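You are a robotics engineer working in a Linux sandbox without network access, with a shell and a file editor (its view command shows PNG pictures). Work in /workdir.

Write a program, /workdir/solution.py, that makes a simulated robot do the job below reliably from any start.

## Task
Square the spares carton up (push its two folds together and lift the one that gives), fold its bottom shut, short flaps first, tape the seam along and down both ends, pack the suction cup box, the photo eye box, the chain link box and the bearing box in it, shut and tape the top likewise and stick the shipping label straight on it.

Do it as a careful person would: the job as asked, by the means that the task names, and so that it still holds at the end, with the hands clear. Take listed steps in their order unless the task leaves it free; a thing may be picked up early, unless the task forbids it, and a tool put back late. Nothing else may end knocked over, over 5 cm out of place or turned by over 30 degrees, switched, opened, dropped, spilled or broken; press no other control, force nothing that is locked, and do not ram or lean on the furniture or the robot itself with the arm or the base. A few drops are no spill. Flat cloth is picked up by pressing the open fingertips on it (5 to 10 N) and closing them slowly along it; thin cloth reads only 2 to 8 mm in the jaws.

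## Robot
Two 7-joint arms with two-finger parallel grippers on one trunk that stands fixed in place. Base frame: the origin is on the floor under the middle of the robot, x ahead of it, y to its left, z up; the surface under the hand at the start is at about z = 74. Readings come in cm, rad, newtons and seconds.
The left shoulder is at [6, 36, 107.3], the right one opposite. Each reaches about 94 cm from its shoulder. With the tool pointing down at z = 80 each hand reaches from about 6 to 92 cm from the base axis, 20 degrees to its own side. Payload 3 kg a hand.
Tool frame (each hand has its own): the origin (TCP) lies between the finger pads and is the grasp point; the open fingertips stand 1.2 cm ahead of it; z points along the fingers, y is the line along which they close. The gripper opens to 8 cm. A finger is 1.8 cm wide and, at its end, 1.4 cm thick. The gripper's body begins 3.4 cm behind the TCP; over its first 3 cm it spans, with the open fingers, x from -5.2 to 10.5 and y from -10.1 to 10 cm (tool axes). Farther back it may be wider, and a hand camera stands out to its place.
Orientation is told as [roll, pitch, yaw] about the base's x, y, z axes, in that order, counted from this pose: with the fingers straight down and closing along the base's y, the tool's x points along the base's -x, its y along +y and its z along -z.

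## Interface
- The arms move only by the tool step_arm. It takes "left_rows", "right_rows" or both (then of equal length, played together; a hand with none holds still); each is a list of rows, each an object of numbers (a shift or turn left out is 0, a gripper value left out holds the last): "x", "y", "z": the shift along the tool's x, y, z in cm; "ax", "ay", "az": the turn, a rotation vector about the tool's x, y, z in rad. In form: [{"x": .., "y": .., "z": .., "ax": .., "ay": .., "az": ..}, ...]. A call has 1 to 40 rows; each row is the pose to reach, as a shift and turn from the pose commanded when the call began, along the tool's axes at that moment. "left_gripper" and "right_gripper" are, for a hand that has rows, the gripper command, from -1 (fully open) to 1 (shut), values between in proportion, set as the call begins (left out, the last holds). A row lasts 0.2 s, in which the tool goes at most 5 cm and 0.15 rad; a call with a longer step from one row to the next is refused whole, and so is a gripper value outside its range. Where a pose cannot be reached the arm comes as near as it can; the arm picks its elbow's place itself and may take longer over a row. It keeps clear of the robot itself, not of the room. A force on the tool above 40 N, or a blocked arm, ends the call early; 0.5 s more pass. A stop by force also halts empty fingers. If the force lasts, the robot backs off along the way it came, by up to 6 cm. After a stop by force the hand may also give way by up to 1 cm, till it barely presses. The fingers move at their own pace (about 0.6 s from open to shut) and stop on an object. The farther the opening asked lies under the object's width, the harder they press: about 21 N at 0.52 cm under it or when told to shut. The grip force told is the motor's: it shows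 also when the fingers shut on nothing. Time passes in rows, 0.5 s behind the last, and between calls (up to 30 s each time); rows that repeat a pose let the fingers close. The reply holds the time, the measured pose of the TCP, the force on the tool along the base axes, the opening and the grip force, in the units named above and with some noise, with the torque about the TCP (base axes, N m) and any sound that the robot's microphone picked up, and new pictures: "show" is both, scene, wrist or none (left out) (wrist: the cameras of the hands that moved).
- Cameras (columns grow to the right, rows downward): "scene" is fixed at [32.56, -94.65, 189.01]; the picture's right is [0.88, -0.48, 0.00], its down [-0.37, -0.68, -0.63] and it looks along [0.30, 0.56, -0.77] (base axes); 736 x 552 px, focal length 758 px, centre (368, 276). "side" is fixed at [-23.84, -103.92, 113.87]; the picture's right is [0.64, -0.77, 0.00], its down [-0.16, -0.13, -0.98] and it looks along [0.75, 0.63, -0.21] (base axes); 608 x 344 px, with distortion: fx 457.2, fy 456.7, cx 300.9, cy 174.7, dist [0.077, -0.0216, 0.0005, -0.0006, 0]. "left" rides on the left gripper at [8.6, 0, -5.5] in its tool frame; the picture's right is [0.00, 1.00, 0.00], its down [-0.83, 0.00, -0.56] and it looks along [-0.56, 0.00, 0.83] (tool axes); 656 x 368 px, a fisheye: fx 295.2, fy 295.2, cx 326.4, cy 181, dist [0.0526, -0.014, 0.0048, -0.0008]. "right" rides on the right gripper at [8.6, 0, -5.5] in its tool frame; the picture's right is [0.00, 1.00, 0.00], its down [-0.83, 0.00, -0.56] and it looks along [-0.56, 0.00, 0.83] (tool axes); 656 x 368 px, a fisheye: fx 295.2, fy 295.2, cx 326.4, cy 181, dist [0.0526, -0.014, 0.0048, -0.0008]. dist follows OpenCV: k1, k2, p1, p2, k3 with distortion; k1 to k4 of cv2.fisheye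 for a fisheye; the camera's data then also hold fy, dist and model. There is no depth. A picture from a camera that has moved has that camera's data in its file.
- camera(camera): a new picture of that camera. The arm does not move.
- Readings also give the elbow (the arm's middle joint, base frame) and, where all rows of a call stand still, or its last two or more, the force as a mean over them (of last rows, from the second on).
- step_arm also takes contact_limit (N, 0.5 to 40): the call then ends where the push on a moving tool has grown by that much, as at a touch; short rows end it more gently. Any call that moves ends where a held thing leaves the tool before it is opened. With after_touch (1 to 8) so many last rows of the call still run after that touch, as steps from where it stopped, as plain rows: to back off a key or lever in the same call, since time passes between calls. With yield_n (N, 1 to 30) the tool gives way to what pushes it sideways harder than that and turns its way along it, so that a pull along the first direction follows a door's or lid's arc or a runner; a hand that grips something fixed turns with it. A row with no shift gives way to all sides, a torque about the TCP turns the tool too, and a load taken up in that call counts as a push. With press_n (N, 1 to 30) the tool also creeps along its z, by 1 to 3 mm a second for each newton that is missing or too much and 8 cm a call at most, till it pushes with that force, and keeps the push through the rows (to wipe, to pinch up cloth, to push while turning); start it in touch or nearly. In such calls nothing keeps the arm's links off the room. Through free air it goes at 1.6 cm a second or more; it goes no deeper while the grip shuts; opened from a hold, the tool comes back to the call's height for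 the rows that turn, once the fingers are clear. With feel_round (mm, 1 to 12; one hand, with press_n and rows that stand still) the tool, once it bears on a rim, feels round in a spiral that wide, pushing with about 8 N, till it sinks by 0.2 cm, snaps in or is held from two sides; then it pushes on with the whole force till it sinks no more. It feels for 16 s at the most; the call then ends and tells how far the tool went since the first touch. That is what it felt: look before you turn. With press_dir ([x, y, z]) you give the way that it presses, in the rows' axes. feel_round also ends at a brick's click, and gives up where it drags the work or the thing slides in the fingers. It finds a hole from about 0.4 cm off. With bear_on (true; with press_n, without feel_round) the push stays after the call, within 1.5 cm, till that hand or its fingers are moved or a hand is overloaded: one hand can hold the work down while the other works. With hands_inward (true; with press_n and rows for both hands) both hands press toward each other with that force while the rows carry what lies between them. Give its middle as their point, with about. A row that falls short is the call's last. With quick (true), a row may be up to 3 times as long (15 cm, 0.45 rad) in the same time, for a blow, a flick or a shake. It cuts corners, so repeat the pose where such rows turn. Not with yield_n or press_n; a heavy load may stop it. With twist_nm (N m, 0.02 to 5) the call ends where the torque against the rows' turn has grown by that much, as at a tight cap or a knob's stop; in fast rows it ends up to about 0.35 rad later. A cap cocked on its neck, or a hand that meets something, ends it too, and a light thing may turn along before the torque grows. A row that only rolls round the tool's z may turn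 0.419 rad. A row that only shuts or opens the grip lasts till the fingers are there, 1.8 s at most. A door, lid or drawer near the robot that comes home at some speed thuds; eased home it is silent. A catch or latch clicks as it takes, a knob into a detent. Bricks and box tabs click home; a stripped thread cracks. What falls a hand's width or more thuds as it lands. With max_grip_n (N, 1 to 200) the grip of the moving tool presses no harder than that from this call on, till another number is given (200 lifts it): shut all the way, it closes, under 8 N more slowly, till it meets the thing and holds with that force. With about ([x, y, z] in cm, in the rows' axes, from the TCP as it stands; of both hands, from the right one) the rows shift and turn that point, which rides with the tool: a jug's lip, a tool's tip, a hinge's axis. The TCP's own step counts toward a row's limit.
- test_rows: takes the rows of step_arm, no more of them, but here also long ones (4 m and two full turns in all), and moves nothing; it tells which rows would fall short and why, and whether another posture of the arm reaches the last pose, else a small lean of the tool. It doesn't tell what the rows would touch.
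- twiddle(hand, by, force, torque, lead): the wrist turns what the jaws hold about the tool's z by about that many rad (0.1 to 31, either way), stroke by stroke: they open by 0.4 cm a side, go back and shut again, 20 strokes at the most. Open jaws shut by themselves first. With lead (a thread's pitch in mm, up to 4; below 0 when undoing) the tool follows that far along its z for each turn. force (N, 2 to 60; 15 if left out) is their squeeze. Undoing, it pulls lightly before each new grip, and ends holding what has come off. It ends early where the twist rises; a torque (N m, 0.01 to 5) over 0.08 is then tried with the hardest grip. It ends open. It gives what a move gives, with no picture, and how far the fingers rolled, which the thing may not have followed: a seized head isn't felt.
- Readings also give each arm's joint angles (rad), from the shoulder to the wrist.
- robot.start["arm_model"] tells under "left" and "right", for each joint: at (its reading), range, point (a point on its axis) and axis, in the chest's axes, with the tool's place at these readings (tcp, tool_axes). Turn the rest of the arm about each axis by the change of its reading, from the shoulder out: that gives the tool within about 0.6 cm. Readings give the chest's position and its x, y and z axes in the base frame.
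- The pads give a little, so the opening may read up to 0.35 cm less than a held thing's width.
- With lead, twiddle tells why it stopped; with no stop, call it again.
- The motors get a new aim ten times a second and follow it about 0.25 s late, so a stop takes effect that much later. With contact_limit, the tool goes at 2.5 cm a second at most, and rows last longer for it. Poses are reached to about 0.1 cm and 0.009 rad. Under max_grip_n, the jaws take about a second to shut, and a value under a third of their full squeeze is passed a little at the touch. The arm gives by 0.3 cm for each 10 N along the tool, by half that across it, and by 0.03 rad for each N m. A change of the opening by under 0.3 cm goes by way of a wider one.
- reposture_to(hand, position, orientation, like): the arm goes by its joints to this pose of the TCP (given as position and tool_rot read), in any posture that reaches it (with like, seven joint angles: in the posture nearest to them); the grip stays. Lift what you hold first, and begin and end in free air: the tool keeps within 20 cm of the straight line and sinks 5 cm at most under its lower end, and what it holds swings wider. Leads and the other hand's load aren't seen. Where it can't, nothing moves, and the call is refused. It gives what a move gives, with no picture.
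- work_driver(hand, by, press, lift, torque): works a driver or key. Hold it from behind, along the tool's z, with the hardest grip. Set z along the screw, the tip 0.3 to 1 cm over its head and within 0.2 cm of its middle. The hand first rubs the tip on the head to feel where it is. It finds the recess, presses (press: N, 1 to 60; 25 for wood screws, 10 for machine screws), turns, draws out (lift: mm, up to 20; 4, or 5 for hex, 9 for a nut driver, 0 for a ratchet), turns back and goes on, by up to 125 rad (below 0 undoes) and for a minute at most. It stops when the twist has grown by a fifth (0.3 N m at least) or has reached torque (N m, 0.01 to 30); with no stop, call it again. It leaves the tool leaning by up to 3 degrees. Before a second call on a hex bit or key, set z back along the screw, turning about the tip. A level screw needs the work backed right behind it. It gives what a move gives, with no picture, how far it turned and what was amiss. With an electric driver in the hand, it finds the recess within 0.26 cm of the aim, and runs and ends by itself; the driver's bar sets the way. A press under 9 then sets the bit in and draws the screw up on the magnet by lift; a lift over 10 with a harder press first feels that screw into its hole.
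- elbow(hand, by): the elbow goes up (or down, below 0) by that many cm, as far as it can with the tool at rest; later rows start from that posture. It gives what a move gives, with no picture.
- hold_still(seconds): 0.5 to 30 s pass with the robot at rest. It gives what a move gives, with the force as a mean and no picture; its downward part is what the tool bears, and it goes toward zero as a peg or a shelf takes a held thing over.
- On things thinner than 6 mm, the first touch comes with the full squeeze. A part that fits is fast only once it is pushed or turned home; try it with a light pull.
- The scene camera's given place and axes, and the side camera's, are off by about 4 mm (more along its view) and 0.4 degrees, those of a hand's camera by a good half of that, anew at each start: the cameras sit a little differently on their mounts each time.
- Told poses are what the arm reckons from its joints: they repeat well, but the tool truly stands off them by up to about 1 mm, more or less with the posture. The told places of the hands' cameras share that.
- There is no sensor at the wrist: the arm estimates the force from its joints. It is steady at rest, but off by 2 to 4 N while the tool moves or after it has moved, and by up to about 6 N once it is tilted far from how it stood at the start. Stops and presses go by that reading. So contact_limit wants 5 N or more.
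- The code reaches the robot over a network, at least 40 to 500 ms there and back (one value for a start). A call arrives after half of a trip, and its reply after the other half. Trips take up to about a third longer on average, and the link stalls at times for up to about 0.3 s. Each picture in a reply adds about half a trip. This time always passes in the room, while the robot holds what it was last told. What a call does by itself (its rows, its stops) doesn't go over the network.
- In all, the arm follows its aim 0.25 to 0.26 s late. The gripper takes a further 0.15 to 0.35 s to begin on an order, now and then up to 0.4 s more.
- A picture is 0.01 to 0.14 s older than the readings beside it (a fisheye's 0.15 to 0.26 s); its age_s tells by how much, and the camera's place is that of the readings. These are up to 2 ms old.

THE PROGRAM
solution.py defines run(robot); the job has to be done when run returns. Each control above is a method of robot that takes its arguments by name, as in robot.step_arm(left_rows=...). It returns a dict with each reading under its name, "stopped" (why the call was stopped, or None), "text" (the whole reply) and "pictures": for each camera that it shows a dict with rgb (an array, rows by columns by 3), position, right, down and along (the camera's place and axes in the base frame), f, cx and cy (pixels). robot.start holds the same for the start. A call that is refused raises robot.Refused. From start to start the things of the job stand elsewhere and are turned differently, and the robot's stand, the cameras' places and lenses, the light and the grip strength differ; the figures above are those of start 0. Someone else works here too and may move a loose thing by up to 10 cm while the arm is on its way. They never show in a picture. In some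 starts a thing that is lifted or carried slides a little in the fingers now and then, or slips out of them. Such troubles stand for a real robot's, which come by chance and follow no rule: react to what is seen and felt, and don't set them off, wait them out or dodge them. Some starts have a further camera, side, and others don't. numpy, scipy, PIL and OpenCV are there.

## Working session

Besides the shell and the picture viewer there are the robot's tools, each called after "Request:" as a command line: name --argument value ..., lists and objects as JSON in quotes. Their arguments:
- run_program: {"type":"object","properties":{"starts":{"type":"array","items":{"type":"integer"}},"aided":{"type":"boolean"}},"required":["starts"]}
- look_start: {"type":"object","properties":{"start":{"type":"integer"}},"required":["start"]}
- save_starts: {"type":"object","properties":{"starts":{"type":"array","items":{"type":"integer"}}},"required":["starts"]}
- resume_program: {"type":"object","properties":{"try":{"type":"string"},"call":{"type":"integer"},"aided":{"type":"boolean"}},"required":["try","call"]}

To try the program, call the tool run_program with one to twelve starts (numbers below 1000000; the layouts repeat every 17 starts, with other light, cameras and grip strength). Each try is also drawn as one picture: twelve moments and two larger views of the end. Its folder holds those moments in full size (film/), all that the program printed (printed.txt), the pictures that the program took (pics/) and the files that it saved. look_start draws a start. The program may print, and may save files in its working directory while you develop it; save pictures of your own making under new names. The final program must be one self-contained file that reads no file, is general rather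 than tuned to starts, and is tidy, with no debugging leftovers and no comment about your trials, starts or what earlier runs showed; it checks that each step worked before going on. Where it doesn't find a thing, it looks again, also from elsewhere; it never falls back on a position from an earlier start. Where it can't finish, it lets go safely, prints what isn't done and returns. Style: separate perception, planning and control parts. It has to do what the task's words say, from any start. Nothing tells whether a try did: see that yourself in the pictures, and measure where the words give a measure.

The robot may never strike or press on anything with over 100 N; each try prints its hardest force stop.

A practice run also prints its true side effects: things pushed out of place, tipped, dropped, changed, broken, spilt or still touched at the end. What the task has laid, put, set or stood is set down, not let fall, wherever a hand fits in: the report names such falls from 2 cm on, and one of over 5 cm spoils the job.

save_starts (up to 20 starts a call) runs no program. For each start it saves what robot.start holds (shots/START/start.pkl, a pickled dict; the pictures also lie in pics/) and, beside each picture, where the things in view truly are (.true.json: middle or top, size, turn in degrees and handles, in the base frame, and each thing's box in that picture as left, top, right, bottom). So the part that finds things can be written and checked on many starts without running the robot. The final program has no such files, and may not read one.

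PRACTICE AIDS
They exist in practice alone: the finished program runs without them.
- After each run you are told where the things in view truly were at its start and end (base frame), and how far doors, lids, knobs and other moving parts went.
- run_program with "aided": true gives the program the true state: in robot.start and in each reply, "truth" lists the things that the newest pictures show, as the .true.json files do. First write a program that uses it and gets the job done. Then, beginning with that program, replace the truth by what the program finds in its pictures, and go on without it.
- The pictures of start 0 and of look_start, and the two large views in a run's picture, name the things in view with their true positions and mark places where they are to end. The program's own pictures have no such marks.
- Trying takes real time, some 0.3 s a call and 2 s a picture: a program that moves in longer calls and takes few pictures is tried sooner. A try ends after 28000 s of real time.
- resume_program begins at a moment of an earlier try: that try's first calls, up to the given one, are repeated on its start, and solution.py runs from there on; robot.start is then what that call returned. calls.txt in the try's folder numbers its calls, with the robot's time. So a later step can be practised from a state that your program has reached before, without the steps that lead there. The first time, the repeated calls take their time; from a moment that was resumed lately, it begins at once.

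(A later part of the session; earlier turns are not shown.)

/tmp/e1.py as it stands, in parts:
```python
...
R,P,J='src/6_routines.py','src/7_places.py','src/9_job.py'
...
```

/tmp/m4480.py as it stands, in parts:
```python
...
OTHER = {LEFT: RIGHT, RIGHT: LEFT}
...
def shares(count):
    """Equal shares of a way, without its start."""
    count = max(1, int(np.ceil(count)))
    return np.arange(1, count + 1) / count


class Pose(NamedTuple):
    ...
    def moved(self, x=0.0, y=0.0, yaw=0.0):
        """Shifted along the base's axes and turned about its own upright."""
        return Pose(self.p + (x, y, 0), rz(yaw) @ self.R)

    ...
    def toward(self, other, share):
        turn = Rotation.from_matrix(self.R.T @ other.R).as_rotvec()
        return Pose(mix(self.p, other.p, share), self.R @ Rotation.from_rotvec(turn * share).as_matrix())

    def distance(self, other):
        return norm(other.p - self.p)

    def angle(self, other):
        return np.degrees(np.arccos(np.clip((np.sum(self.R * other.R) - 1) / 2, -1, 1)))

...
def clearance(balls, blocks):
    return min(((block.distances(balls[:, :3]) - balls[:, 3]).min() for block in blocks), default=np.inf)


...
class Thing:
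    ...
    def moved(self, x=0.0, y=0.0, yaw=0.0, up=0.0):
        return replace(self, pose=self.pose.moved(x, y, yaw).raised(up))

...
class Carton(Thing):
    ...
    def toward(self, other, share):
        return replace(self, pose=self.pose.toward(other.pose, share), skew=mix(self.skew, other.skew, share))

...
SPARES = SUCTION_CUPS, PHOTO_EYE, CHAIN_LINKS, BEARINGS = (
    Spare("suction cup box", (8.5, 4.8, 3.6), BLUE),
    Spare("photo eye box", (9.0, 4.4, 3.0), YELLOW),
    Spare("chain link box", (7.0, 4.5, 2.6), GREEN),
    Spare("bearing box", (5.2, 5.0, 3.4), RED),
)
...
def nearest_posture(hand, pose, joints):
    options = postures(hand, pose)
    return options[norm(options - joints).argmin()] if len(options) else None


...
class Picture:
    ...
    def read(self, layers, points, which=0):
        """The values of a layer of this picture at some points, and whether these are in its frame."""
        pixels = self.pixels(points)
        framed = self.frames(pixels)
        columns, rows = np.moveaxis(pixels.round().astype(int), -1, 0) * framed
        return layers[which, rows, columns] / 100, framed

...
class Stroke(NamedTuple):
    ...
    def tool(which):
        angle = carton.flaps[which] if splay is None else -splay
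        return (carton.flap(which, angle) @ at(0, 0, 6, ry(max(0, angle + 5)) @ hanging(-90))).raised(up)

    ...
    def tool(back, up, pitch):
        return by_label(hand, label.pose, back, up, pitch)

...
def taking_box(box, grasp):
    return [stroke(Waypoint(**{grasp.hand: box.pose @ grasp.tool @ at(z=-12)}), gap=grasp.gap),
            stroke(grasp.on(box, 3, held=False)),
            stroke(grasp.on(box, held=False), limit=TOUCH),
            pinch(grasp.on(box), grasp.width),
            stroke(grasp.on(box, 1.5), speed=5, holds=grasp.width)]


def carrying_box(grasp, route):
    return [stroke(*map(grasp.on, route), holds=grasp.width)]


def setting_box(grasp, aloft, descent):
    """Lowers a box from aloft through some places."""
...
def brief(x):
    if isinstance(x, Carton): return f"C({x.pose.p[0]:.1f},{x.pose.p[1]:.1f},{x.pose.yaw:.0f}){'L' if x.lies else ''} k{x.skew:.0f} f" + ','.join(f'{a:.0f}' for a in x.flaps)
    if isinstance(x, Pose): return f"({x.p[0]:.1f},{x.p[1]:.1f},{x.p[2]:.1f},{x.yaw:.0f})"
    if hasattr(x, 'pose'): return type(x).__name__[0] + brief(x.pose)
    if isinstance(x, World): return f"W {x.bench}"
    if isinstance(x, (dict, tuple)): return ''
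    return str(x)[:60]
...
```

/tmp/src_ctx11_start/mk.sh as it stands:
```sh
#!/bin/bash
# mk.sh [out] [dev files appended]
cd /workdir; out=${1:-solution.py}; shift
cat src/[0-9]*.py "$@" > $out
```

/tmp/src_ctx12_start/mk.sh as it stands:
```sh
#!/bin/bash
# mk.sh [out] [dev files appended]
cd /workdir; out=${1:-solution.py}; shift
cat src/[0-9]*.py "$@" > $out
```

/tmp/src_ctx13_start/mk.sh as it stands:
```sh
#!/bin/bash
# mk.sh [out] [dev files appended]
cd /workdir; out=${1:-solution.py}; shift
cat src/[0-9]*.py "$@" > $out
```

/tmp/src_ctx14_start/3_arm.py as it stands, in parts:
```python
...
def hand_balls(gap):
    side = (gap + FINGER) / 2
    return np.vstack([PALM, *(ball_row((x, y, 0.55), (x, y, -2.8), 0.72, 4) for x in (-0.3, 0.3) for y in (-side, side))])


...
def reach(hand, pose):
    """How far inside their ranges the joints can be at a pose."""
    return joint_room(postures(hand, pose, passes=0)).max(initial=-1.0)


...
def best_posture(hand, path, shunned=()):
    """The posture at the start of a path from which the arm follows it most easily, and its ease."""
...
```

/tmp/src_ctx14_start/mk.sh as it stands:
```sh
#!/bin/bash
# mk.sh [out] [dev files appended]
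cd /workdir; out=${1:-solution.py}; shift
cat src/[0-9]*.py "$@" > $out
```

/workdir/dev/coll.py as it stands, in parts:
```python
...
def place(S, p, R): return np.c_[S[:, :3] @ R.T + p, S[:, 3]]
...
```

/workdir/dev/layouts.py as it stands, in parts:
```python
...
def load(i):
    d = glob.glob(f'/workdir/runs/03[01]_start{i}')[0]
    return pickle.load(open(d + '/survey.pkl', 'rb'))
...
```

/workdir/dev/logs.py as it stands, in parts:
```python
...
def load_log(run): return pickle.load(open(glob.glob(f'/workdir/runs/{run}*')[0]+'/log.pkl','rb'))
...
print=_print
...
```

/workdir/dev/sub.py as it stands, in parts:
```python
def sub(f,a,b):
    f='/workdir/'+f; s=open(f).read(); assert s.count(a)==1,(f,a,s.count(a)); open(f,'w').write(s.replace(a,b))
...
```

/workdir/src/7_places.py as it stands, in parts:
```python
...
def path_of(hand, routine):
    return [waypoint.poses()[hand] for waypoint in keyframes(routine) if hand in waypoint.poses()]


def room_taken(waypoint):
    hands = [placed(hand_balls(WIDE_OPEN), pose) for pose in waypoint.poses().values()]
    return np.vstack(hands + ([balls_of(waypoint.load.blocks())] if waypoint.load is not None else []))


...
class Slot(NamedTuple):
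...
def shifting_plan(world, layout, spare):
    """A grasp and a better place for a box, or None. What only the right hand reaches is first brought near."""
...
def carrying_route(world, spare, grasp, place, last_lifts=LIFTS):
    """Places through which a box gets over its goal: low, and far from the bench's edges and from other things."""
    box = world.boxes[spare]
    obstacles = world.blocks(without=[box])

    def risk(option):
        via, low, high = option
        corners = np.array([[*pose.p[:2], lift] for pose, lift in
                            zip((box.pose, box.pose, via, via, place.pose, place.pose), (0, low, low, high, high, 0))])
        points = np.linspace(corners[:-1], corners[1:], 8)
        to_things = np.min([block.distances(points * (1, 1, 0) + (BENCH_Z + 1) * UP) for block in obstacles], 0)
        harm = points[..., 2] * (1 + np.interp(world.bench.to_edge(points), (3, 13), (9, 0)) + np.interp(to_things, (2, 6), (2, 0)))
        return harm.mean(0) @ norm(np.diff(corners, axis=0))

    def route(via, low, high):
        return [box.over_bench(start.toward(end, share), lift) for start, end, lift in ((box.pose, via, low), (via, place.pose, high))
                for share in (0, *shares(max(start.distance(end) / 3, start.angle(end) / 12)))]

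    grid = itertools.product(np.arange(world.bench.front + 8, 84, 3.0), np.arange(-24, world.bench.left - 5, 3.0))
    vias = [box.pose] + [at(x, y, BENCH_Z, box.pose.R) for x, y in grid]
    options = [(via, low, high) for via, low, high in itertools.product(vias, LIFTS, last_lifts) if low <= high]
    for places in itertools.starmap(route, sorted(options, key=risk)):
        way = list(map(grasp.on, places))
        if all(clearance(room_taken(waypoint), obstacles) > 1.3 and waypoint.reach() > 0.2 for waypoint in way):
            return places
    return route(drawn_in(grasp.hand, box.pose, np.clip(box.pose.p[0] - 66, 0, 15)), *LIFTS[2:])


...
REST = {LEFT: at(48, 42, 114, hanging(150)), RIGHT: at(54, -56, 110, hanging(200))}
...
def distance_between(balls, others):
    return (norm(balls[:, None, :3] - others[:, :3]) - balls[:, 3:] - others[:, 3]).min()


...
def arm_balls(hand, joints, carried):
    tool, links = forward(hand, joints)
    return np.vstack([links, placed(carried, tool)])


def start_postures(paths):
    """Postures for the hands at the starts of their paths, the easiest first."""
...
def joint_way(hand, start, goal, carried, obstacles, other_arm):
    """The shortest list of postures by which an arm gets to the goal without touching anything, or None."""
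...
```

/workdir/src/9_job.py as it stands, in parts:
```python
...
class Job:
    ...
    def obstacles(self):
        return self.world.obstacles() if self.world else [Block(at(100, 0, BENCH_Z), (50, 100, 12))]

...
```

View /workdir/pics/m.png

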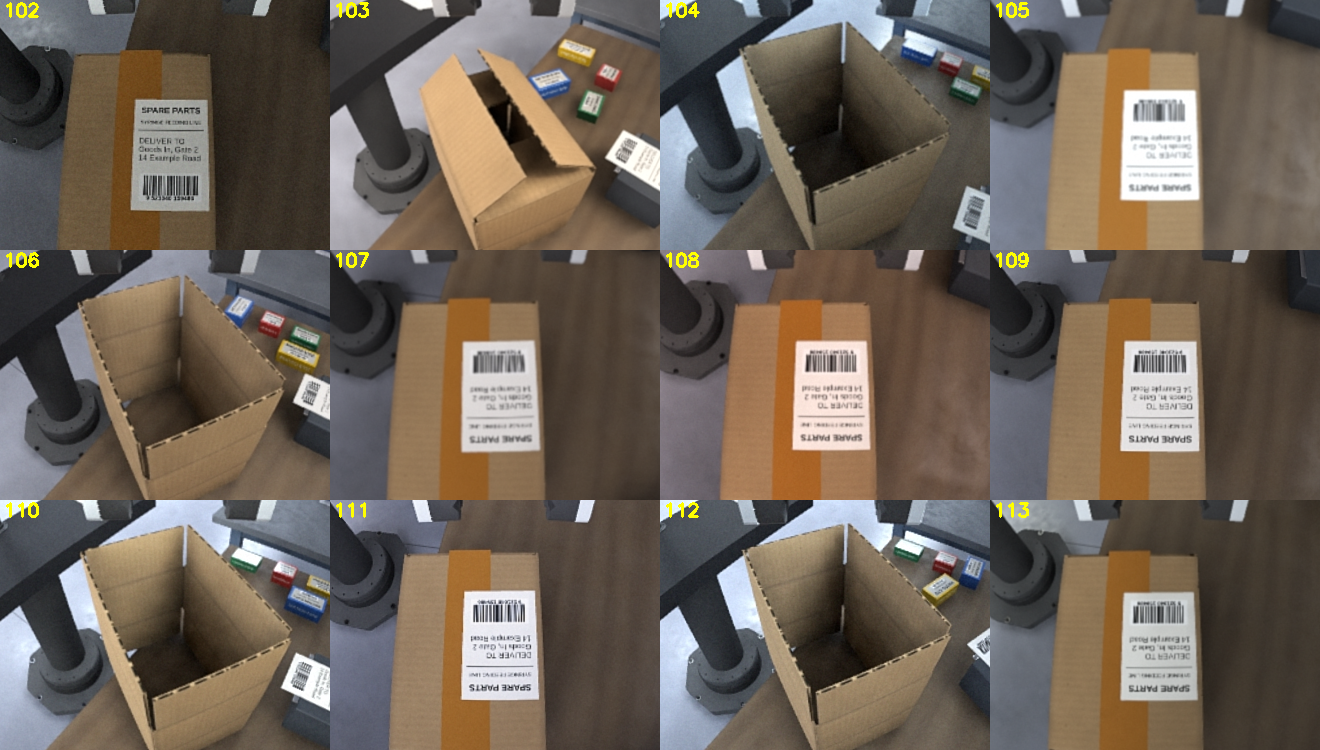

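View /workdir/runs/062_start102/film.png

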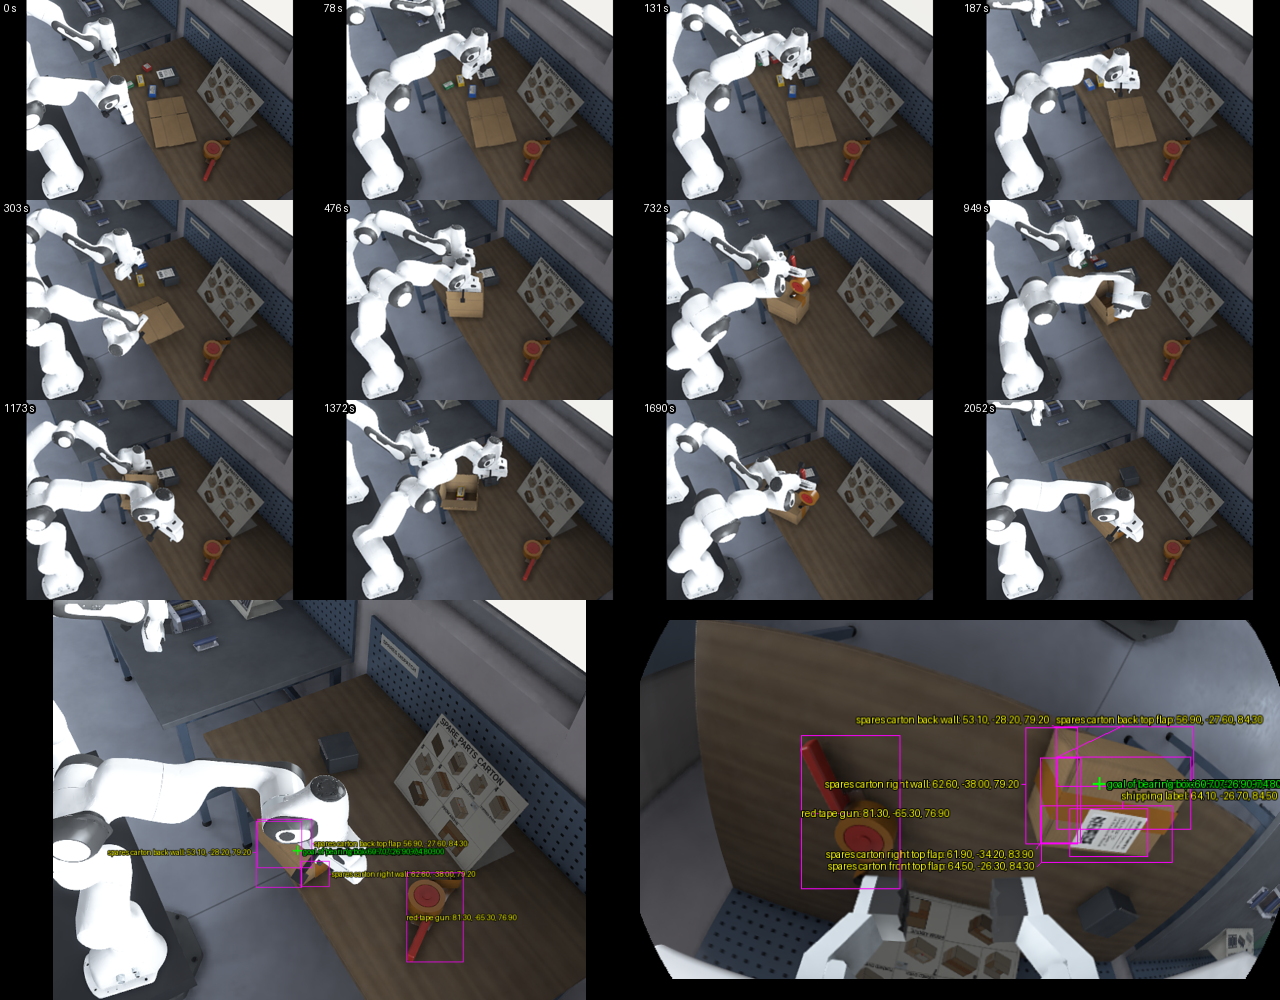

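```bash
cd /workdir; for s in 103 104 106 110 112; do ls -t --time-style=+%T -l runs/062_start$s/pics | sed -n '2p;4p' | awk '{printf "%s %s  ", $6,$7}'; echo " $s $(cat runs/062_start$s/printed.txt)"; done; for s in 102 105 107 108 109 111 113; do echo -n "$s: "; ls -tr --time-style=+%T -l runs/062_start$s/pics/*.png | awk '{sub(/.*\//,"",$7); printf "%s=%s ", $6,substr($7,1,3)}' | tr ' ' '\n' | sed -n '5p;12p;24p;28p;32p;36p;40p;44p;$p' | tr '\n' ' '; echo; done; cat /sys/fs/cgroup/memory.max /sys/fs/cgroup/memory.peak /sys/fs/cgroup/memory.events 2>/dev/null | tr '\n' ' '; grep -h "^DONE clock" runs/060*/lines.txt; df -h /tmp /workdir | cut -c1-80
```

```text
00:00:00 000_left.json  00:00:00 000_right.json   103 Trying again: stopped in row 2 (left hand): the force on the tool changed by as much as was asked; the commanded pose now lies on the row's line, as far along as the tool got
00:00:00 000_left.json  00:00:00 000_right.json   104 
00:00:00 000_left.json  00:00:00 000_right.json   106 Trying again: the left hand does not hold what it should
00:00:00 000_left.json  00:00:00 000_right.json   110 
00:00:00 000_left.json  00:00:00 000_right.json   112 
102: 00:00:00=872 00:00:00=837 00:00:00=680 00:00:00=657 00:00:00=636 00:00:00=606 00:00:00=574 00:00:00=542 00:00:00=000 
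105: 00:00:00=908 00:00:00=859 00:00:00=775 00:00:00=743 00:00:00=713 00:00:00=681 00:00:00=656 00:00:00=629 00:00:00=000 
107: 00:00:00=833 00:00:00=802 00:00:00=640 00:00:00=616 00:00:00=595 00:00:00=568 00:00:00=535 00:00:00=502 00:00:00=000 
108: 00:00:00=944 00:00:00=916 00:00:00=758 00:00:00=735 00:00:00=703 00:00:00=671 00:00:00=639 00:00:00=609 00:00:00=000 
109: 00:00:00=945 00:00:00=916 00:00:00=757 00:00:00=733 00:00:00=701 00:00:00=671 00:00:00=639 00:00:00=606 00:00:00=000 
111: 00:00:00=889 00:00:00=858 00:00:00=695 00:00:00=671 00:00:00=651 00:00:00=618 00:00:00=589 00:00:00=557 00:00:00=000 
113: 00:00:00=891 00:00:00=859 00:00:00=699 00:00:00=675 00:00:00=655 00:00:00=626 00:00:00=594 00:00:00=561 00:00:00=000 
DONE clock 2001 calls 990 pics 116 real 2684 cpu 320 MB 397
DONE clock 1862 calls 889 pics 115 real 2420 cpu 307 MB 386
DONE clock 2144 calls 1059 pics 140 real 2832 cpu 376 MB 402
DONE clock 2118 calls 1031 pics 125 real 2809 cpu 331 MB 401
DONE clock 2116 calls 978 pics 124 real 2629 cpu 296 MB 398
DONE clock 2158 calls 961 pics 124 real 2750 cpu 331 MB 404
DONE clock 1958 calls 951 pics 117 real 2558 cpu 326 MB 397
DONE clock 2103 calls 974 pics 122 real 2637 cpu 319 MB 392
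DONE clock 1845 calls 907 pics 117 real 2377 cpu 305 MB 402
Filesystem      Size  Used Avail Use% Mounted on
/dev/vda        252G  8.3G   73G  11% /
/dev/vda        252G  8.3G   73G  11% /
```

```bash
cd /workdir; for s in 103 104 106 110 112; do echo "$s $(ls runs/062_start$s/pics/*.png | tail -8 | xargs stat -c '%n %z' | sed -e 's/.*pics.//' -e 's/.png 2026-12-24//' -e 's/\..*//' | tr '\n' ' ') dir $(stat -c %y runs/062_start$s | cut -c12-19)"; done; for s in 102 105 107 108 109 111 113; do echo -n "$s end $(stat -c %y runs/062_start$s | cut -c12-19); "; done; echo; ls runs/062_start102/pics/*.png | sed -n '24,48p' | sed 's/.*pics.//' | tr '\n' ' '; free -m; dmesg 2>/dev/null | tail -5
```

```text
103 179_left 02:59:30 180_right 02:59:32 194_left 03:00:04 195_right 03:00:05 205_left 03:00:35 206_right 03:00:37 227_left 03:02:06 228_right 03:02:15  dir 02:49:05
104 181_right 02:58:03 186_right 02:58:16 202_left 02:58:58 203_right 02:59:00 214_left 02:59:31 215_right 02:59:33 234_left 03:00:34 235_right 03:00:37  dir 02:48:01
106 205_right 02:59:44 210_right 02:59:55 226_left 03:00:27 227_right 03:00:28 238_left 03:00:53 239_right 03:00:54 258_left 03:03:19 259_right 03:03:24  dir 02:49:07
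110 213_right 02:59:41 218_right 02:59:52 234_left 03:00:22 235_right 03:00:24 246_left 03:00:47 247_right 03:00:49 265_left 03:02:37 266_right 03:03:19  dir 02:49:00
112 208_right 02:59:30 214_right 02:59:39 229_left 03:00:09 230_right 03:00:11 241_left 03:00:37 242_right 03:00:38 261_left 03:02:04 262_right 03:02:06  dir 02:48:28
102 end 03:51:33; 105 end 04:00:59; 107 end 03:51:40; 108 end 03:53:08; 109 end 03:53:22; 111 end 03:54:28; 113 end 03:53:20; 
166_right.png 183_left.png 184_right.png 190_right.png 205_left.png 206_right.png 217_left.png 218_right.png 237_left.png 238_right.png 247_left.png 248_right.png 261_left.png 262_right.png 272_left.png 273_right.png 294_left.png 295_right.png 301_left.png 302_right.png 313_left.png 314_right.png 320_right.png 325_right.png 348_left.png                total        used        free      shared  buff/cache   available
Mem:            3984         350        3472          13         402        3633
Swap:              0           0           0
```

```bash
cd /workdir; cat src/4_camera.py; cat src/3_arm.py | grep -n "cache" ; grep -n "cache" src/1_geometry.py; cat runs/062_start108/printed.txt | cut -c1-80; grep -n -i "stopped\|refus" runs/062_start108/calls.txt | head; sed -n '/^1 clear/,/^2 sq/p' runs/060_start91/lines.txt | cut -c1-200
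```

```text
# ======================================================== perception: pictures

DIRECTIONS = 12


def edge_filter(angle):
    rows, columns = np.mgrid[-6:7, -6:7]
    across, along = columns * cos(angle) + rows * sin(angle), rows * cos(angle) - columns * sin(angle)
    kernel = across * np.exp(-across ** 2 / 1.6 - along ** 2 / 16)
    return 2 * kernel / np.abs(kernel).sum()


class Picture:
    """A hand camera's fisheye picture; the camera's x points right, its y down and its z ahead."""

    def __init__(self, data, hand, mounting, gap, other_arm):
        self.hand, self.rgb, self.gap, self.other_arm = hand, np.asarray(data["rgb"], np.uint8), gap, other_arm
        axes = np.column_stack([data["right"], data["down"], data["along"]])
        self.told = Pose(np.array(data["position"], float), Rotation.from_matrix(axes).as_matrix())
        self.pose = self.told @ mounting
        self.focal, self.centre = np.array([data["f"], data["fy"]]), np.array([data["cx"], data["cy"]])
        self.bend = [*data["dist"][::-1], 1.0]

    def pixels(self, points):
        local = self.pose.to_local(points)
        off_axis = np.arctan2(norm(local[..., :2]), local[..., 2]).clip(max=1.45)[..., None]
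        return self.centre + self.focal * unit(local[..., :2]) * off_axis * np.polyval(self.bend, off_axis ** 2)

    def frames(self, pixels):
        """Whether pixels lie inside the lens's circle and beside the hand's own fingers."""
        flat = (pixels - self.centre) / self.focal
        past_finger, down = np.abs(flat[..., 0]) - 0.044 * self.gap, flat[..., 1]
        on_hand = (down > 0.5) | (down > 0.23) & (past_finger > -0.03) & (past_finger < 0.9 * down)
        return (norm(flat) < 1.09) & ~on_hand & ((pixels > 3) & (pixels < np.subtract(self.rgb.shape[1::-1], 4))).all(-1)

    def shows(self, points, blocks):
        """Whether points are in the picture and not behind one of the blocks or the other arm."""
        seen, eye = self.frames(self.pixels(points)), self.pose.p
        for block in blocks:
            seen[seen] = ~block.crossed(eye, points[seen])
        rays, balls = points[seen] - eye, self.other_arm[:, :3] - eye
        along = np.clip(unit(rays) @ balls.T, 0, None)
        near = norm(balls) ** 2 - along ** 2 < self.other_arm[:, 3].clip(1.2, 5.0) ** 2
        seen[seen] = ~(near & (along < norm(rays)[:, None])).any(1)
        return seen

    def read(self, layers, points, which=0):
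        """The values of a layer of this picture at some points, and whether these are in its frame."""
        pixels = self.pixels(points)
        framed = self.frames(pixels)
        columns, rows = np.moveaxis(pixels.round().astype(int), -1, 0) * framed
        return layers[which, rows, columns] / 100, framed

    @lru_cache(maxsize=16)
    def tint(self, paint):
        """From 0 to 100, how well each pixel fits a paint."""
        hue, saturation, value = cv2.split(cv2.cvtColor(cv2.GaussianBlur(self.rgb.astype(np.float32), (0, 0), 0.8), cv2.COLOR_RGB2HSV))
        tint = 100
        for level, (low, high), blur in zip((wrapped(hue - 100) + 100, saturation, value / np.median(value[:260, 100:-100])), paint, (6, 0.08, 0.15)):
            tint = tint * np.clip(0.5 + np.minimum(level - low, high - level) / blur, 0, 1)
        return tint[None].astype(np.uint8)

    @cached_property
    def edges(self):
        """For each direction, from 0 to 100 how clearly an edge runs through each pixel."""
        detail = np.log(self.rgb.astype(np.float32) + 16)
        detail -= cv2.GaussianBlur(detail, (0, 0), 5)
        angles = np.arange(DIRECTIONS) * 180 / DIRECTIONS
        steps = np.array([np.sqrt((cv2.filter2D(detail, -1, edge_filter(angle)) ** 2).mean(-1)) for angle in angles])
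        faint = 0.025 + 2.5 * np.median(steps[:, 40:240:3, 100:-100:3])
        rows, columns = np.indices(self.rgb.shape[:2], np.float32)
        clear = np.maximum(steps - np.roll(steps, DIRECTIONS // 2, 0), 0) * (steps > 0.7 * steps.max(0))
        for step, kept, angle in zip(steps, clear, angles):
            x, y = float(cos(angle)), float(sin(angle))
            for side in (-1, 1):
                kept *= step >= cv2.remap(step, columns + side * x, rows + side * y, cv2.INTER_LINEAR)
        return (100 * clear ** 3 / (clear ** 3 + faint ** 3)).astype(np.uint8)

    def remounted(self, mounting):
        other = copy(self)
        other.pose, other.edges = self.told @ mounting, self.edges
        return other

    @lru_cache(maxsize=24)
    def nearness(self, slack):
        """Like edges, but within so many pixels, and less what is found all around anyway."""
        disc = cv2.getStructuringElement(cv2.MORPH_ELLIPSE, (2 * slack + 1,) * 2)
        wide = [cv2.GaussianBlur(cv2.dilate(edges, disc), (0, 0), slack / 2) for edges in self.edges]
        return np.array([near - 0.7 * cv2.blur(near, (25 + 4 * slack,) * 2) for near in wide], np.int8)
133:@cache
Trying again: the arms find no way to the work
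Trying again: the arms find no way to the work
Trying again: stopped in row 2 (left hand): the force on the tool changed by as 
1 clearing room for the carton [46]
  [82] find_box ph B(66.0,-2.3,75.5,-68) e0.2/0
  [108] find_box ph B(80.1,20.5,75.5,-90) e0.2/0
  [126] find_box be B(64.0,-13.3,75.7,-52) e0.2/0
  [154] find_box be B(72.7,20.5,75.7,-90) e0.3/0
  [171] find_box ch B(74.6,-15.6,75.3,45) e0.1/0
  [181] TROUBLE s1 the right hand does not hold what it should < shift:2418 take:2406 taking_box:1467 [ 48.  42. 114.] [ 73. -17.  76.]
  [189] find_box ch B(76.7,-6.2,75.3,45) e0.2/0
  [208] find_box ch B(76.7,-6.1,75.3,46) e0.2/1
  [237] find_box ch B(65.3,20.5,75.3,90) e0.2/0
  [245] TROUBLE s1 the arms find no way to the work < shift:2418 take:2405 approach_box:2396  [ 48.  42. 114.] [ 54. -56. 110.]
  [250] find_box su None 
  [278] find_box su B(93.3,-24.7,75.8,33) e0.4/0 6s
  [296] find_box su B(93.5,-24.8,75.8,33) e0.1/0
  [311] TROUBLE s1 stopped in row 11 (right hand): the held thing left the tool < shift:2419 carrying_box:1472 [ 48.  42. 114.] [ 81. -21.  80.]
  [320] find_box su B(87.7,-22.4,75.8,32) e0.2/1
  [333] find_box su B(87.6,-22.2,75.8,32) e0.4/1
  [360] find_box su B(78.9,9.6,75.8,-0) e0.2/1
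  [372] track_carton C(66.9,-43.7,-4)L k2 f0,0,0,0 e0.3/0/0
  [393] find_carton C(64.2,-27.6,-1)L k2 f1,0,0,0 e0.3/0/1
2 squaring the carton up [393]
```

```bash
cd /workdir; sed -n 60,138p src/3_arm.py; cat > /tmp/a.py <<'E'
exec(open('/workdir/dev/logs.py').read())
L=load_log('060_start91')
W=[a[1] for s,n,a,kw,o in L if n=='find_box' and 245<a[0][0].clock][0]
import base64,zlib
_,_,layout,_=pickle.loads(zlib.decompress(base64.b64decode(pickle.load(open('runs/060_start91/marks.pkl','rb'))[1][1])))
pickle.dump((W,layout),open('/tmp/w91.pkl','wb'))
sp=SPARES[0]; g,place=shifting_plan(W,layout,sp); route=carrying_route(W,sp,g,place); print(g.hand,g.tool.p,g.tool.R[2],g.width,g.gap,brief(place))
routine=taking_box(W.boxes[sp],g)+carrying_box(g,route)+setting_box(g,route[-1],[place.moved(up=1.5),place.moved(up=.15)])
path=path_of(g.hand,routine)
for p in path: print(p.p.round(1),round(p.heading),round(reach(g.hand,p),2),end='; ')
print(best_posture(g.hand,path))
for goals in start_postures({g.hand:path}):
    q=goals[g.hand]; o=OTHER[g.hand]; q0=best_posture(g.hand,[REST[g.hand]])[0]; ob=arm_balls(o,best_posture(o,[REST[o]])[0],hand_balls(8))
    print(q,distance_between(arm_balls(g.hand,q,hand_balls(8)),ob),joint_way(g.hand,q0,q,hand_balls(8),W.obstacles(),ob) is not None)
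E
OMP_NUM_THREADS=1 python3 /tmp/a.py
```

```text
    mirror = MIRROR[hand]
    x, y, z = (mirror @ pose.R @ mirror).T
    crank = np.cos(q7) * x - np.sin(q7) * y
    wrist = mirror @ pose.p - HAND_LENGTH * z + WRIST_CRANK * crank - SHOULDER
    upper, fore = np.hypot(UPPER_ARM, ELBOW_CRANK), np.hypot(FOREARM, ELBOW_CRANK)

    def dot(a, b):
        return (a * b).sum(-1, keepdims=True)

    found = []
    with np.errstate(invalid="ignore"):
        q4 = JOINT_MIN[3] + np.arccos((dot(wrist, wrist) - upper ** 2 - fore ** 2) / (2 * upper * fore))
        across = ELBOW_CRANK * (np.cos(q4) - 1) - UPPER_ARM * np.sin(q4)
        along = ELBOW_CRANK * np.sin(q4) + UPPER_ARM * np.cos(q4) + FOREARM
        ahead, aside = dot(wrist, z), -dot(wrist, crank)
        for branch in (1, -1):
            q6 = np.arctan2(aside, ahead) + branch * np.arccos(along / np.hypot(ahead, aside))
            q6 = (q6 + 1.8) % (2 * np.pi) - 1.8
            z5, x5 = np.cos(q6) * z - np.sin(q6) * crank, np.sin(q6) * z + np.cos(q6) * crank
            x4 = (wrist - along * z5) / across
            q5 = np.arctan2(dot(x5, np.cross(z5, x4)), dot(x5, x4))
            z3, x3 = np.cos(q4) * z5 - np.sin(q4) * x4, np.sin(q4) * z5 + np.cos(q4) * x4
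            for side in (1, -1):
                q1, q2 = np.arctan2(side * z3[:, 1:2], side * z3[:, :1]), side * np.arccos(z3[:, 2:])
                y2 = np.hstack([-np.sin(q1), np.cos(q1), 0 * q1])
                x2 = np.hstack([np.cos(q1) * np.cos(q2), np.sin(q1) * np.cos(q2), -np.sin(q2)])
                found.append(np.hstack([q1, q2, np.arctan2(dot(x3, y2), dot(x3, x2)), q4, q5, q6, q7]))
    return np.array(found)


def postures(hand, pose, passes=2):
    """The joint angles that reach a pose; each pass spreads them more evenly."""
    last = np.linspace(JOINT_MIN[6], JOINT_MAX[6], 120)
    for _ in range(passes):
        steps = norm(np.diff(np.nan_to_num(solutions(hand, pose, last[:, None])), axis=1)).max(0)
        way = np.r_[0, np.cumsum(steps.clip(max=1))]
        last = np.interp(np.linspace(0, way[-1], 260), way, last)
    found = np.vstack(solutions(hand, pose, last[:, None]))
    return found[joint_room(found) > 0.02]


def joint_room(joints):
    return np.minimum(joints - JOINT_MIN, JOINT_MAX - joints).min(-1)


def ease(joints):
    """High for a posture well inside the joints' ranges with the elbow up."""
    q1, q2, q3 = joints[..., 0], joints[..., 1], joints[..., 2]
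    inward = np.maximum(np.sin(q1) * np.sin(q2) - 0.4, 0)
    return np.minimum(joint_room(joints), 0.6) - 0.12 * np.abs(q3) - 0.02 * np.abs(q1) - 0.4 * inward


def reach(hand, pose):
    """How far inside their ranges the joints can be at a pose."""
    return joint_room(postures(hand, pose, passes=0)).max(initial=-1.0)


def nearest_posture(hand, pose, joints):
    options = postures(hand, pose)
    return options[norm(options - joints).argmin()] if len(options) else None


def best_posture(hand, path, shunned=()):
    """The posture at the start of a path from which the arm follows it most easily, and its ease."""
    starts = postures(hand, path[0])[::2]
    starts = starts[np.argsort(-ease(starts))[:60]]
    joints, worst = starts, ease(starts)
    for pose in (start.toward(end, share) for start, end in zip(path, path[1:])
                 for share in shares(max(start.distance(end) / 8, start.angle(end) / 12))):
        options = postures(hand, pose)
        if not len(options) or not len(joints):
            return None, -np.inf
        steps = cdist(joints, options)
        joints = options[(steps ** 2 + np.maximum(0.45 - joint_room(options), 0) ** 2).argmin(1)]
        worst = np.where(steps.min(1) > 0.9, -np.inf, np.minimum(worst, ease(joints)))
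    if not len(starts) or worst.max() == -np.inf:
        return None, -np.inf
    best = (worst + 0.2 * ease(starts) - sum(0.3 * (norm(starts - other) < 0.7) for other in shunned)).argmax()
    return starts[best], worst[best]
right [-2.85  0.    1.7 ] [ 0.71  0.   -0.71] 4.8 7.4 B(78.8,9.5,75.8,0)
[ 83.7 -30.9  86. ] 33 0.67; [ 90.8 -26.3  80.5] 33 0.38; [ 90.8 -26.3  77.5] 33 0.38; [ 90.8 -26.3  77.5] 33 0.38; [ 90.8 -26.3  79. ] 33 0.38; [ 90.8 -26.3  80.2] 33 0.38; [ 80.9 -21.9  80.2] 33 0.82; [ 70.9 -17.6  80.2] 33 0.67; [ 70.  -10.8  80.2] 26 0.54; [73.3  0.8 80.2] 11 0.78; [75.9  9.5 80.2] 0 0.61; [75.9  9.5 80.2] 0 0.61; [75.9  9.5 79. ] 0 0.58; [75.9  9.5 77.6] 0 0.55; [75.9  9.5 77.6] 0 0.55; [75.9  9.5 81.6] 0 0.65; [75.9  9.5 89.6] 0 0.81; (None, -inf)
```

```bash
cd /workdir; cat > /tmp/a.py <<'E'
exec(open('/workdir/dev/logs.py').read())
W,layout=pickle.load(open('/tmp/w91.pkl','rb'))
sp=SPARES[0]; g,place=shifting_plan(W,layout,sp); route=carrying_route(W,sp,g,place)
routine=taking_box(W.boxes[sp],g)+carrying_box(g,route)+setting_box(g,route[-1],[place.moved(up=1.5),place.moved(up=.15)])
path=path_of(g.hand,routine); hand=g.hand
for k in range(5,len(path)):
    t=time.time(); print(k,best_posture(hand,path[:k]),round(time.time()-t,2))
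    if best_posture(hand,path[:k])[0] is None: break
q=best_posture(hand,path[:k-1])[0]
for pose in (a.toward(b,s) for a,b in zip(path[4:k+2],path[5:]) for s in shares(max(a.distance(b)/4,a.angle(b)/6))):
    q=nearest_posture(hand,pose,q); print(pose.p.round(),q)
E
OMP_NUM_THREADS=1 python3 /tmp/a.py
```

```text
5 (array([ 0.15,  0.82, -0.09,  1.53,  1.44,  0.39,  1.39]), np.float64(0.3619928764257569)) 0.02
6 (array([ 0.15,  0.82, -0.09,  1.53,  1.44,  0.39,  1.39]), np.float64(0.3619928764257569)) 0.02
7 (array([ 0.15,  0.82, -0.09,  1.53,  1.44,  0.39,  1.39]), np.float64(0.3619928764257569)) 0.02
8 (array([ 0.15,  0.82, -0.09,  1.53,  1.44,  0.39,  1.39]), np.float64(0.3619928764257569)) 0.02
9 (array([ 0.43,  0.88, -0.48,  1.53,  1.68,  0.58,  1.39]), np.float64(0.3359846682708587)) 0.03
10 (array([ 0.25,  0.83, -0.22,  1.53,  1.53,  0.46,  1.38]), np.float64(0.09264009985402023)) 0.04
11 (None, -inf) 0.06
[ 91. -26.  80.] [ 0.28  1.21 -0.27  1.03  1.39  0.47  1.67]
[ 88. -25.  80.] [ 0.3   1.09 -0.22  1.24  1.5   0.4   1.52]
[ 84. -23.  80.] [ 0.32  0.99 -0.17  1.39  1.62  0.35  1.37]
[ 81. -22.  80.] [ 0.34  0.91 -0.14  1.52  1.75  0.32  1.22]
[ 78. -21.  80.] [ 0.35  0.84 -0.11  1.62  1.9   0.29  1.07]
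[ 74. -19.  80.] [ 0.4   0.78 -0.13  1.72  2.05  0.29  0.94]
[ 71. -18.  80.] [ 0.48  0.72 -0.18  1.82  2.2   0.31  0.84]
[ 70. -14.  80.] [ 0.58  0.75 -0.21  1.77  2.34  0.23  0.82]
[ 70. -11.  80.] [ 0.69  0.79 -0.26  1.7   2.48  0.16  0.82]
[71. -8. 80.] [ 0.74  0.86 -0.28  1.58  2.55  0.06  0.86]
[72. -5. 80.] [ 0.78  0.95 -0.3   1.43  2.61 -0.05  0.9 ]
[72. -2. 80.] [ 0.8   1.05 -0.29  1.25  2.64 -0.18  0.95]
[73.  1. 80.] [ 0.78  1.18 -0.26  0.98  2.67 -0.35  0.97]
[74.  4. 80.] [ 0.98  1.09 -0.58  1.57 -0.2  -0.08 -2.2 ]
[75.  7. 80.] [ 1.01  1.16 -0.61  1.43 -0.16  0.05 -2.14]
[76. 10. 80.] [ 1.02  1.23 -0.63  1.27 -0.13  0.19 -2.07]
[76. 10. 80.] [ 1.02  1.23 -0.63  1.27 -0.13  0.19 -2.07]
[76. 10. 79.] [ 1.02  1.26 -0.63  1.24 -0.13  0.19 -2.06]
[76. 10. 78.] [ 1.01  1.29 -0.63  1.22 -0.13  0.19 -2.05]
```

```bash
cd /workdir; python3 - <<'E'
import sys; sys.path.insert(0,'dev')
from sub import *
sub('src/7_places.py','''        if all(clearance(room_taken(waypoint), obstacles) > 1.3 and waypoint.reach() > 0.2 for waypoint in way):
            return places''','''        if (all(clearance(room_taken(waypoint), obstacles) > 1.3 and waypoint.reach() > 0.2 for waypoint in way)
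                and best_posture(grasp.hand, [each.pose @ grasp.tool for each in (box, *places)])[1] > 0):
            return places''')
E
cat > /tmp/a.py <<'E'
exec(open('/workdir/dev/logs.py').read())
W,layout=pickle.load(open('/tmp/w91.pkl','rb'))
sp=SPARES[0]; g,place=shifting_plan(W,layout,sp); t=time.time(); route=carrying_route(W,sp,g,place); print(time.time()-t,[brief(r) for r in route[::3]])
routine=taking_box(W.boxes[sp],g)+carrying_box(g,route)+setting_box(g,route[-1],[place.moved(up=1.5),place.moved(up=.15)])
print(best_posture(g.hand,path_of(g.hand,routine)))
E
OMP_NUM_THREADS=1 python3 /tmp/a.py; cat dev/dry.py; cat dev/dryall.sh; sed -n 131,200p src/6_routines.py
```

```text
56.77613401412964 ['B(93.2,-24.7,85.3,33)', 'B(84.3,-25.8,85.3,33)', 'B(78.3,-26.6,95.8,33)', 'B(78.4,-18.3,95.8,26)', 'B(78.5,-9.9,95.8,18)', 'B(78.6,-1.6,95.8,10)', 'B(78.7,6.7,95.8,3)']
(None, -inf)
"""dry run of the whole job on an ideal world with a kinematic robot"""
import sys, os; os.environ['DRY']='1'; ARGS=sys.argv[1:]; __name__='x'
exec(open('/workdir/dev/plan17.py').read())
import fake
exec(open('/workdir/dev/log.py').read())
class R:
    class Refused(Exception): pass
    def __init__(s):
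        s.q={LEFT:np.array([.18,.25,.1,1.75,-.03,1.15,.29]),RIGHT:np.array([-.03,-.06,.01,2.39,0,.81,-.02])}; s.t=0; s.gap={h:8. for h in HANDS}
        s.cmd={h:forward(h,s.q[h])[0] for h in HANDS}; s.start=s.reply()
    def reply(s):
        r=dict(clock=s.t,stopped=None)
        for h in HANDS: r.update({h+'_position':s.cmd[h].p,h+'_tool_rot':Rotation.from_matrix(s.cmd[h].R@hanging(180)).as_euler('xyz'),h+'_force':[0,0,0],h+'_finger_gap':s.gap[h],h+'_joint angles':s.q[h]})
        return r
    def hold_still(s,seconds): s.t+=seconds; return s.reply()
    def camera(s,camera): return dict(pictures={camera:dict(rgb=np.zeros((2,2,3)),right=[1,0,0],down=[0,1,0],along=[0,0,1],position=[0,0,0],f=1,fy=1,cx=0,cy=0,dist=[0]*4)})
    def reposture_to(s,hand,position,orientation,like):
        s.cmd[hand]=Pose(np.array(position),Rotation.from_euler('xyz',orientation).as_matrix()@hanging(180)); s.q[hand]=np.array(like); s.t+=2; return s.reply()
    def elbow(s,hand,by):
        o=postures(hand,s.cmd[hand],300); s.q[hand]=o[norm(o-[-1.18,1.3,1.67,2.14,-1.87,.81,-2.51]).argmin()]; return s.reply()
    def step_arm(s,**kw):
        hs=[h for h in HANDS if h+'_rows' in kw]; c0=dict(s.cmd); m=[9,'']; err=0; dq=0; ap=99; cl=99; last=dict(c0)
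        for h in hs:
            if h+'_gripper' in kw: s.gap[h]=max((1-kw[h+'_gripper'])*4,HOLDS[0] or 0)
        w=JOB.world
        for i in range(len(kw[hs[0]+'_rows'])):
            s.t+=.2
            for h in hs:
                r=kw[h+'_rows'][i]; P=c0[h]@at(r['x'],r['y'],r['z'],Rotation.from_rotvec([r['ax'],r['ay'],r['az']]).as_matrix()); M=MIRROR[h]
                assert P.distance(last[h])<5 and P.angle(last[h])<8.5; last[h]=P
                q,e=fake.ik(s.q[h],M@P.p,M@P.R@M); dq=max(dq,np.abs(q-s.q[h]).max()); s.q[h]=q; s.cmd[h]=P; err=max(err,e*30)
                room=np.minimum(q-JOINT_MIN,JOINT_MAX-q)
                if room.min()<m[0]: m=[room.min(),f'{h[0]}q{room.argmin()+1}']
            if i%3==0 or i==len(kw[hs[0]+'_rows'])-1:
                B={h:arm_balls(h,s.q[h],hand_balls(s.gap[h])) for h in HANDS}; ap=min(ap,distance_between(*B.values()))
                if w: cl=min(cl,clearance(np.vstack([forward(h,s.q[h])[1] for h in HANDS]),w.obstacles(without=[w.carton] if STEP<5 else [])))
        if 'press_n' in kw:
            for h in hs: s.cmd[h]=GOAL[0].poses()[h]
        s.t+=.7
        if m[0]<.15 or err>.1 or dq>.5 or ap<-.6 or cl<-.4: print(f'    !! {ROUTINE[0]} m{m[0]:.2f}({m[1]}) err{err:.1f} dq{dq:.2f} apart{ap:.1f} links{cl:.1f}')
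        return s.reply()
HOLDS=[None]; GOAL=[None]; ROUTINE=['']; NAMES={}
_stroke=stroke
def stroke(*a,**k):
    s=_stroke(*a,**k); f=sys._getframe(1); NAMES[id(s)]=f'{f.f_code.co_name}:{f.f_lineno}'; return s
_play=Arms.play
def play(self,step):
    HOLDS[0]=step.holds; GOAL[0]=step.waypoints[-1]; ROUTINE[0]=NAMES.get(id(step)); a=dict(self.aims); _play(self,step)
    l=step.waypoints[-1].load
    if isinstance(l,Box): TRUE.boxes[[s for s in SPARES if sorted(s.size)==sorted(l.size)][0]]=l
    if ROUTINE[0].startswith('sliding') and step.press is not None:
        (h,p),=step.waypoints[-1].poses().items(); s=min(SPARES,key=lambda s:TRUE.boxes[s].pose.distance(a[h])); TRUE.boxes[s]=replace(TRUE.boxes[s],pose=TRUE.boxes[s].pose.moved(*(p.p-a[h].p)[:2]))
Arms.play=play
def feel(self,waypoints,*a): self.play(stroke(*waypoints[:9])); return 8
Arms.feel=feel
def calibrated(p,w): return {h:at() for h in HANDS},w
def find_world(p): return replace(TRUE,boxes=dict(TRUE.boxes))
def find_carton(p,w,g): return g[0]
def track_carton(p,c,a): return c
def find_box(p,w,s): b=TRUE.boxes[s]; return replace(b,pose=at(*b.pose.p[:2],74+b.size[2]/2,b.pose.R))
def find_gun(p,w): return TRUE.gun
def find_feeder(p,w):
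    h=label_hand(w.feeder); c=clearance(np.vstack([placed(hand_balls(2),x) for x in path_of(h,taking_label(h,w.feeder))]),w.carton.blocks())
    if c<5: print('label clearance',round(c,1),h,brief(w.carton))
    return TRUE.feeder
def find_label(p,place): return Label(place)
def find_held(p,t,tool): return t
def is_taped(p,c): return True
def find_packed(p,c,s): b=TRUE.boxes[s]; return replace(b,pose=c.pose.inverse()@b.pose@at(z=-(1.2 if s in (SUCTION_CUPS,CHAIN_LINKS) else .2)))
_go=Job.go
def go(self,paths,postures=None):
    for h,p in paths.items():
        q,e=best_posture(h,p)
        if e<0.0 and postures is None: print('    ?? ease',h,round(e,2),sys._getframe(2).f_code.co_name,brief(self.world.carton),' '.join(f'{reach(h,x):.1f}' for x in p)); 
        if q is None and postures is None: print(' '.join(f'{a.distance(b):.0f}/{a.angle(b):.0f}' for a,b in zip(p,p[1:]))); raise SystemError
    return _go(self,paths,postures)
Job.go=go
def logged(n): pass
def print(*a,**k):
    if not (isinstance(a[0],str) and a[0][0].isdigit() and a[0].endswith(']')): _print(*a,**k,flush=True)
if os.environ.get('XFILE'): exec(open(os.environ['XFILE']).read())
for i in map(int,ARGS):
    TRUE=world_of(i); print('== start',i); run(R())
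cd /workdir; F='^  File\|^    [a-z_^~]\|Traceback\|roll.*rq7\|feel.*rq7\|setting_box.*links-\?0.[012]\|\^\^\|^$'
(python3 dev/dry.py 0 1 2 3 4 5 6 7 8 2>&1 | grep -v "$F" | cut -c1-300 > /tmp/a.txt) & python3 dev/dry.py 9 10 11 12 13 14 15 16 2>&1 | grep -v "$F" | cut -c1-300 >/tmp/b.txt; wait; cat /tmp/a.txt /tmp/b.txt | tr '\n' '~' | sed 's/~DONE clock \([0-9]*\)[^~]*/ ok \1/g' | tr '~' '\n'
            stroke(by_flap(spot, 90), gap=1.2, dwell=0.4),
            stroke(by_flap(spot, 90, up=4), speed=6)]


def by_short_flaps(carton, up=0.0, splay=None):
    def tool(which):
        angle = carton.flaps[which] if splay is None else -splay
        return (carton.flap(which, angle) @ at(0, 0, 6, ry(max(0, angle + 5)) @ hanging(-90))).raised(up)

    return Waypoint(tool(LEFT_FLAP), tool(RIGHT_FLAP), carton)


def carrying_by_flaps(carton, spot, overbend=None, splay=5.0):
    """Takes the open carton to a spot; walls that are bent over on the way spring back to square."""
    def carried(start, end, count):
        return (by_short_flaps(tube, splay=5) for tube in gliding(start, end, count))

    if overbend is None:
        way = [stroke(*carried(carton, spot, 14))]
    else:
        bent = replace(spot.moved(yaw=(90 - overbend) / 3), skew=overbend)
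        way = [stroke(*carried(carton, bent, 24), dwell=2.0), stroke(*carried(bent, spot, 9))]
    return [stroke(by_short_flaps(carton, 11), gap=np.interp(carton.skew, (25, 60), (2.0, 4.0))),
            stroke(by_short_flaps(carton, 3.2)),
            stroke(by_short_flaps(carton), limit=TOUCH),
            pinch(by_short_flaps(carton), 2 * BOARD),
            *way,
            stroke(by_short_flaps(spot, splay=5), speed=2, holds=2 * BOARD),
            stroke(by_short_flaps(spot, splay=splay), by_short_flaps(spot, splay=5), speed=2),
            stroke(by_short_flaps(spot, splay=5), gap=3.2, dwell=0.4),
            stroke(by_short_flaps(spot, 5, splay=5), speed=8)]


def by_ends(carton, slack, tilt=16.0, height=3.0):
    """Both hands with their fingertips at the end walls."""
    fingertip = np.array([TIP_SIDE * np.clip((tilt - 90) / 4, -1, 1), 0, TIP])
    point = (BOARD + slack, 0, height - TIP_SIDE - fingertip[0])
    return Waypoint(*(touching(carton.wall(END_OF[hand]), point, hanging(0, -tilt), fingertip) for hand in HANDS), carton)


SQUEEZED = -0.32


def carrying_by_ends(carton, spot):
    """At a carton that stands far off, the hands lean toward the robot."""
    def held(tube, slack, tilt=16.0, height=3.0):
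        if far_off:
            return by_ends(replace(tube, pose=tube.pose @ at(z=-1, axes=ry(-25))), slack, tilt / 2, height)._replace(load=tube)
        return by_ends(tube, slack, tilt, height)

    far_off = by_ends(carton, 1.5).reach() < 0.25
    return [stroke(held(carton, 1.5, 6, 17), gap=WIDE_OPEN),
            stroke(held(carton, 1.5), limit=TOUCH),
            stroke(held(carton, SQUEEZED), speed=2),
            stroke(*(held(tube, SQUEEZED) for tube in gliding(carton, spot, 14))),
            stroke(held(spot, SQUEEZED), held(spot, 2), speed=2.5),
            stroke(held(spot, 3, height=16))]


def turning_over(carton, spot):
    """Rolls the carton between both hands about its long axis."""
    axis = at(0, 0, 1.0)
    aloft = Pose(np.array([spot.pose.p[0] - 4, spot.pose.p[1] + 1, BENCH_Z + 22]), spot.pose.R)
    rolled, landed = aloft @ at(axes=ry(180)), spot.pose @ at(axes=ry(180)) @ axis

    def held(pose, tilt, slack=SQUEEZED):
        return by_ends(replace(carton, pose=pose @ axis.inverse()), slack, tilt, axis.p[2] + TIP_SIDE)

    start = carton.pose @ axis
    return [stroke(by_ends(carton, 2, 30, 16), gap=WIDE_OPEN),
```

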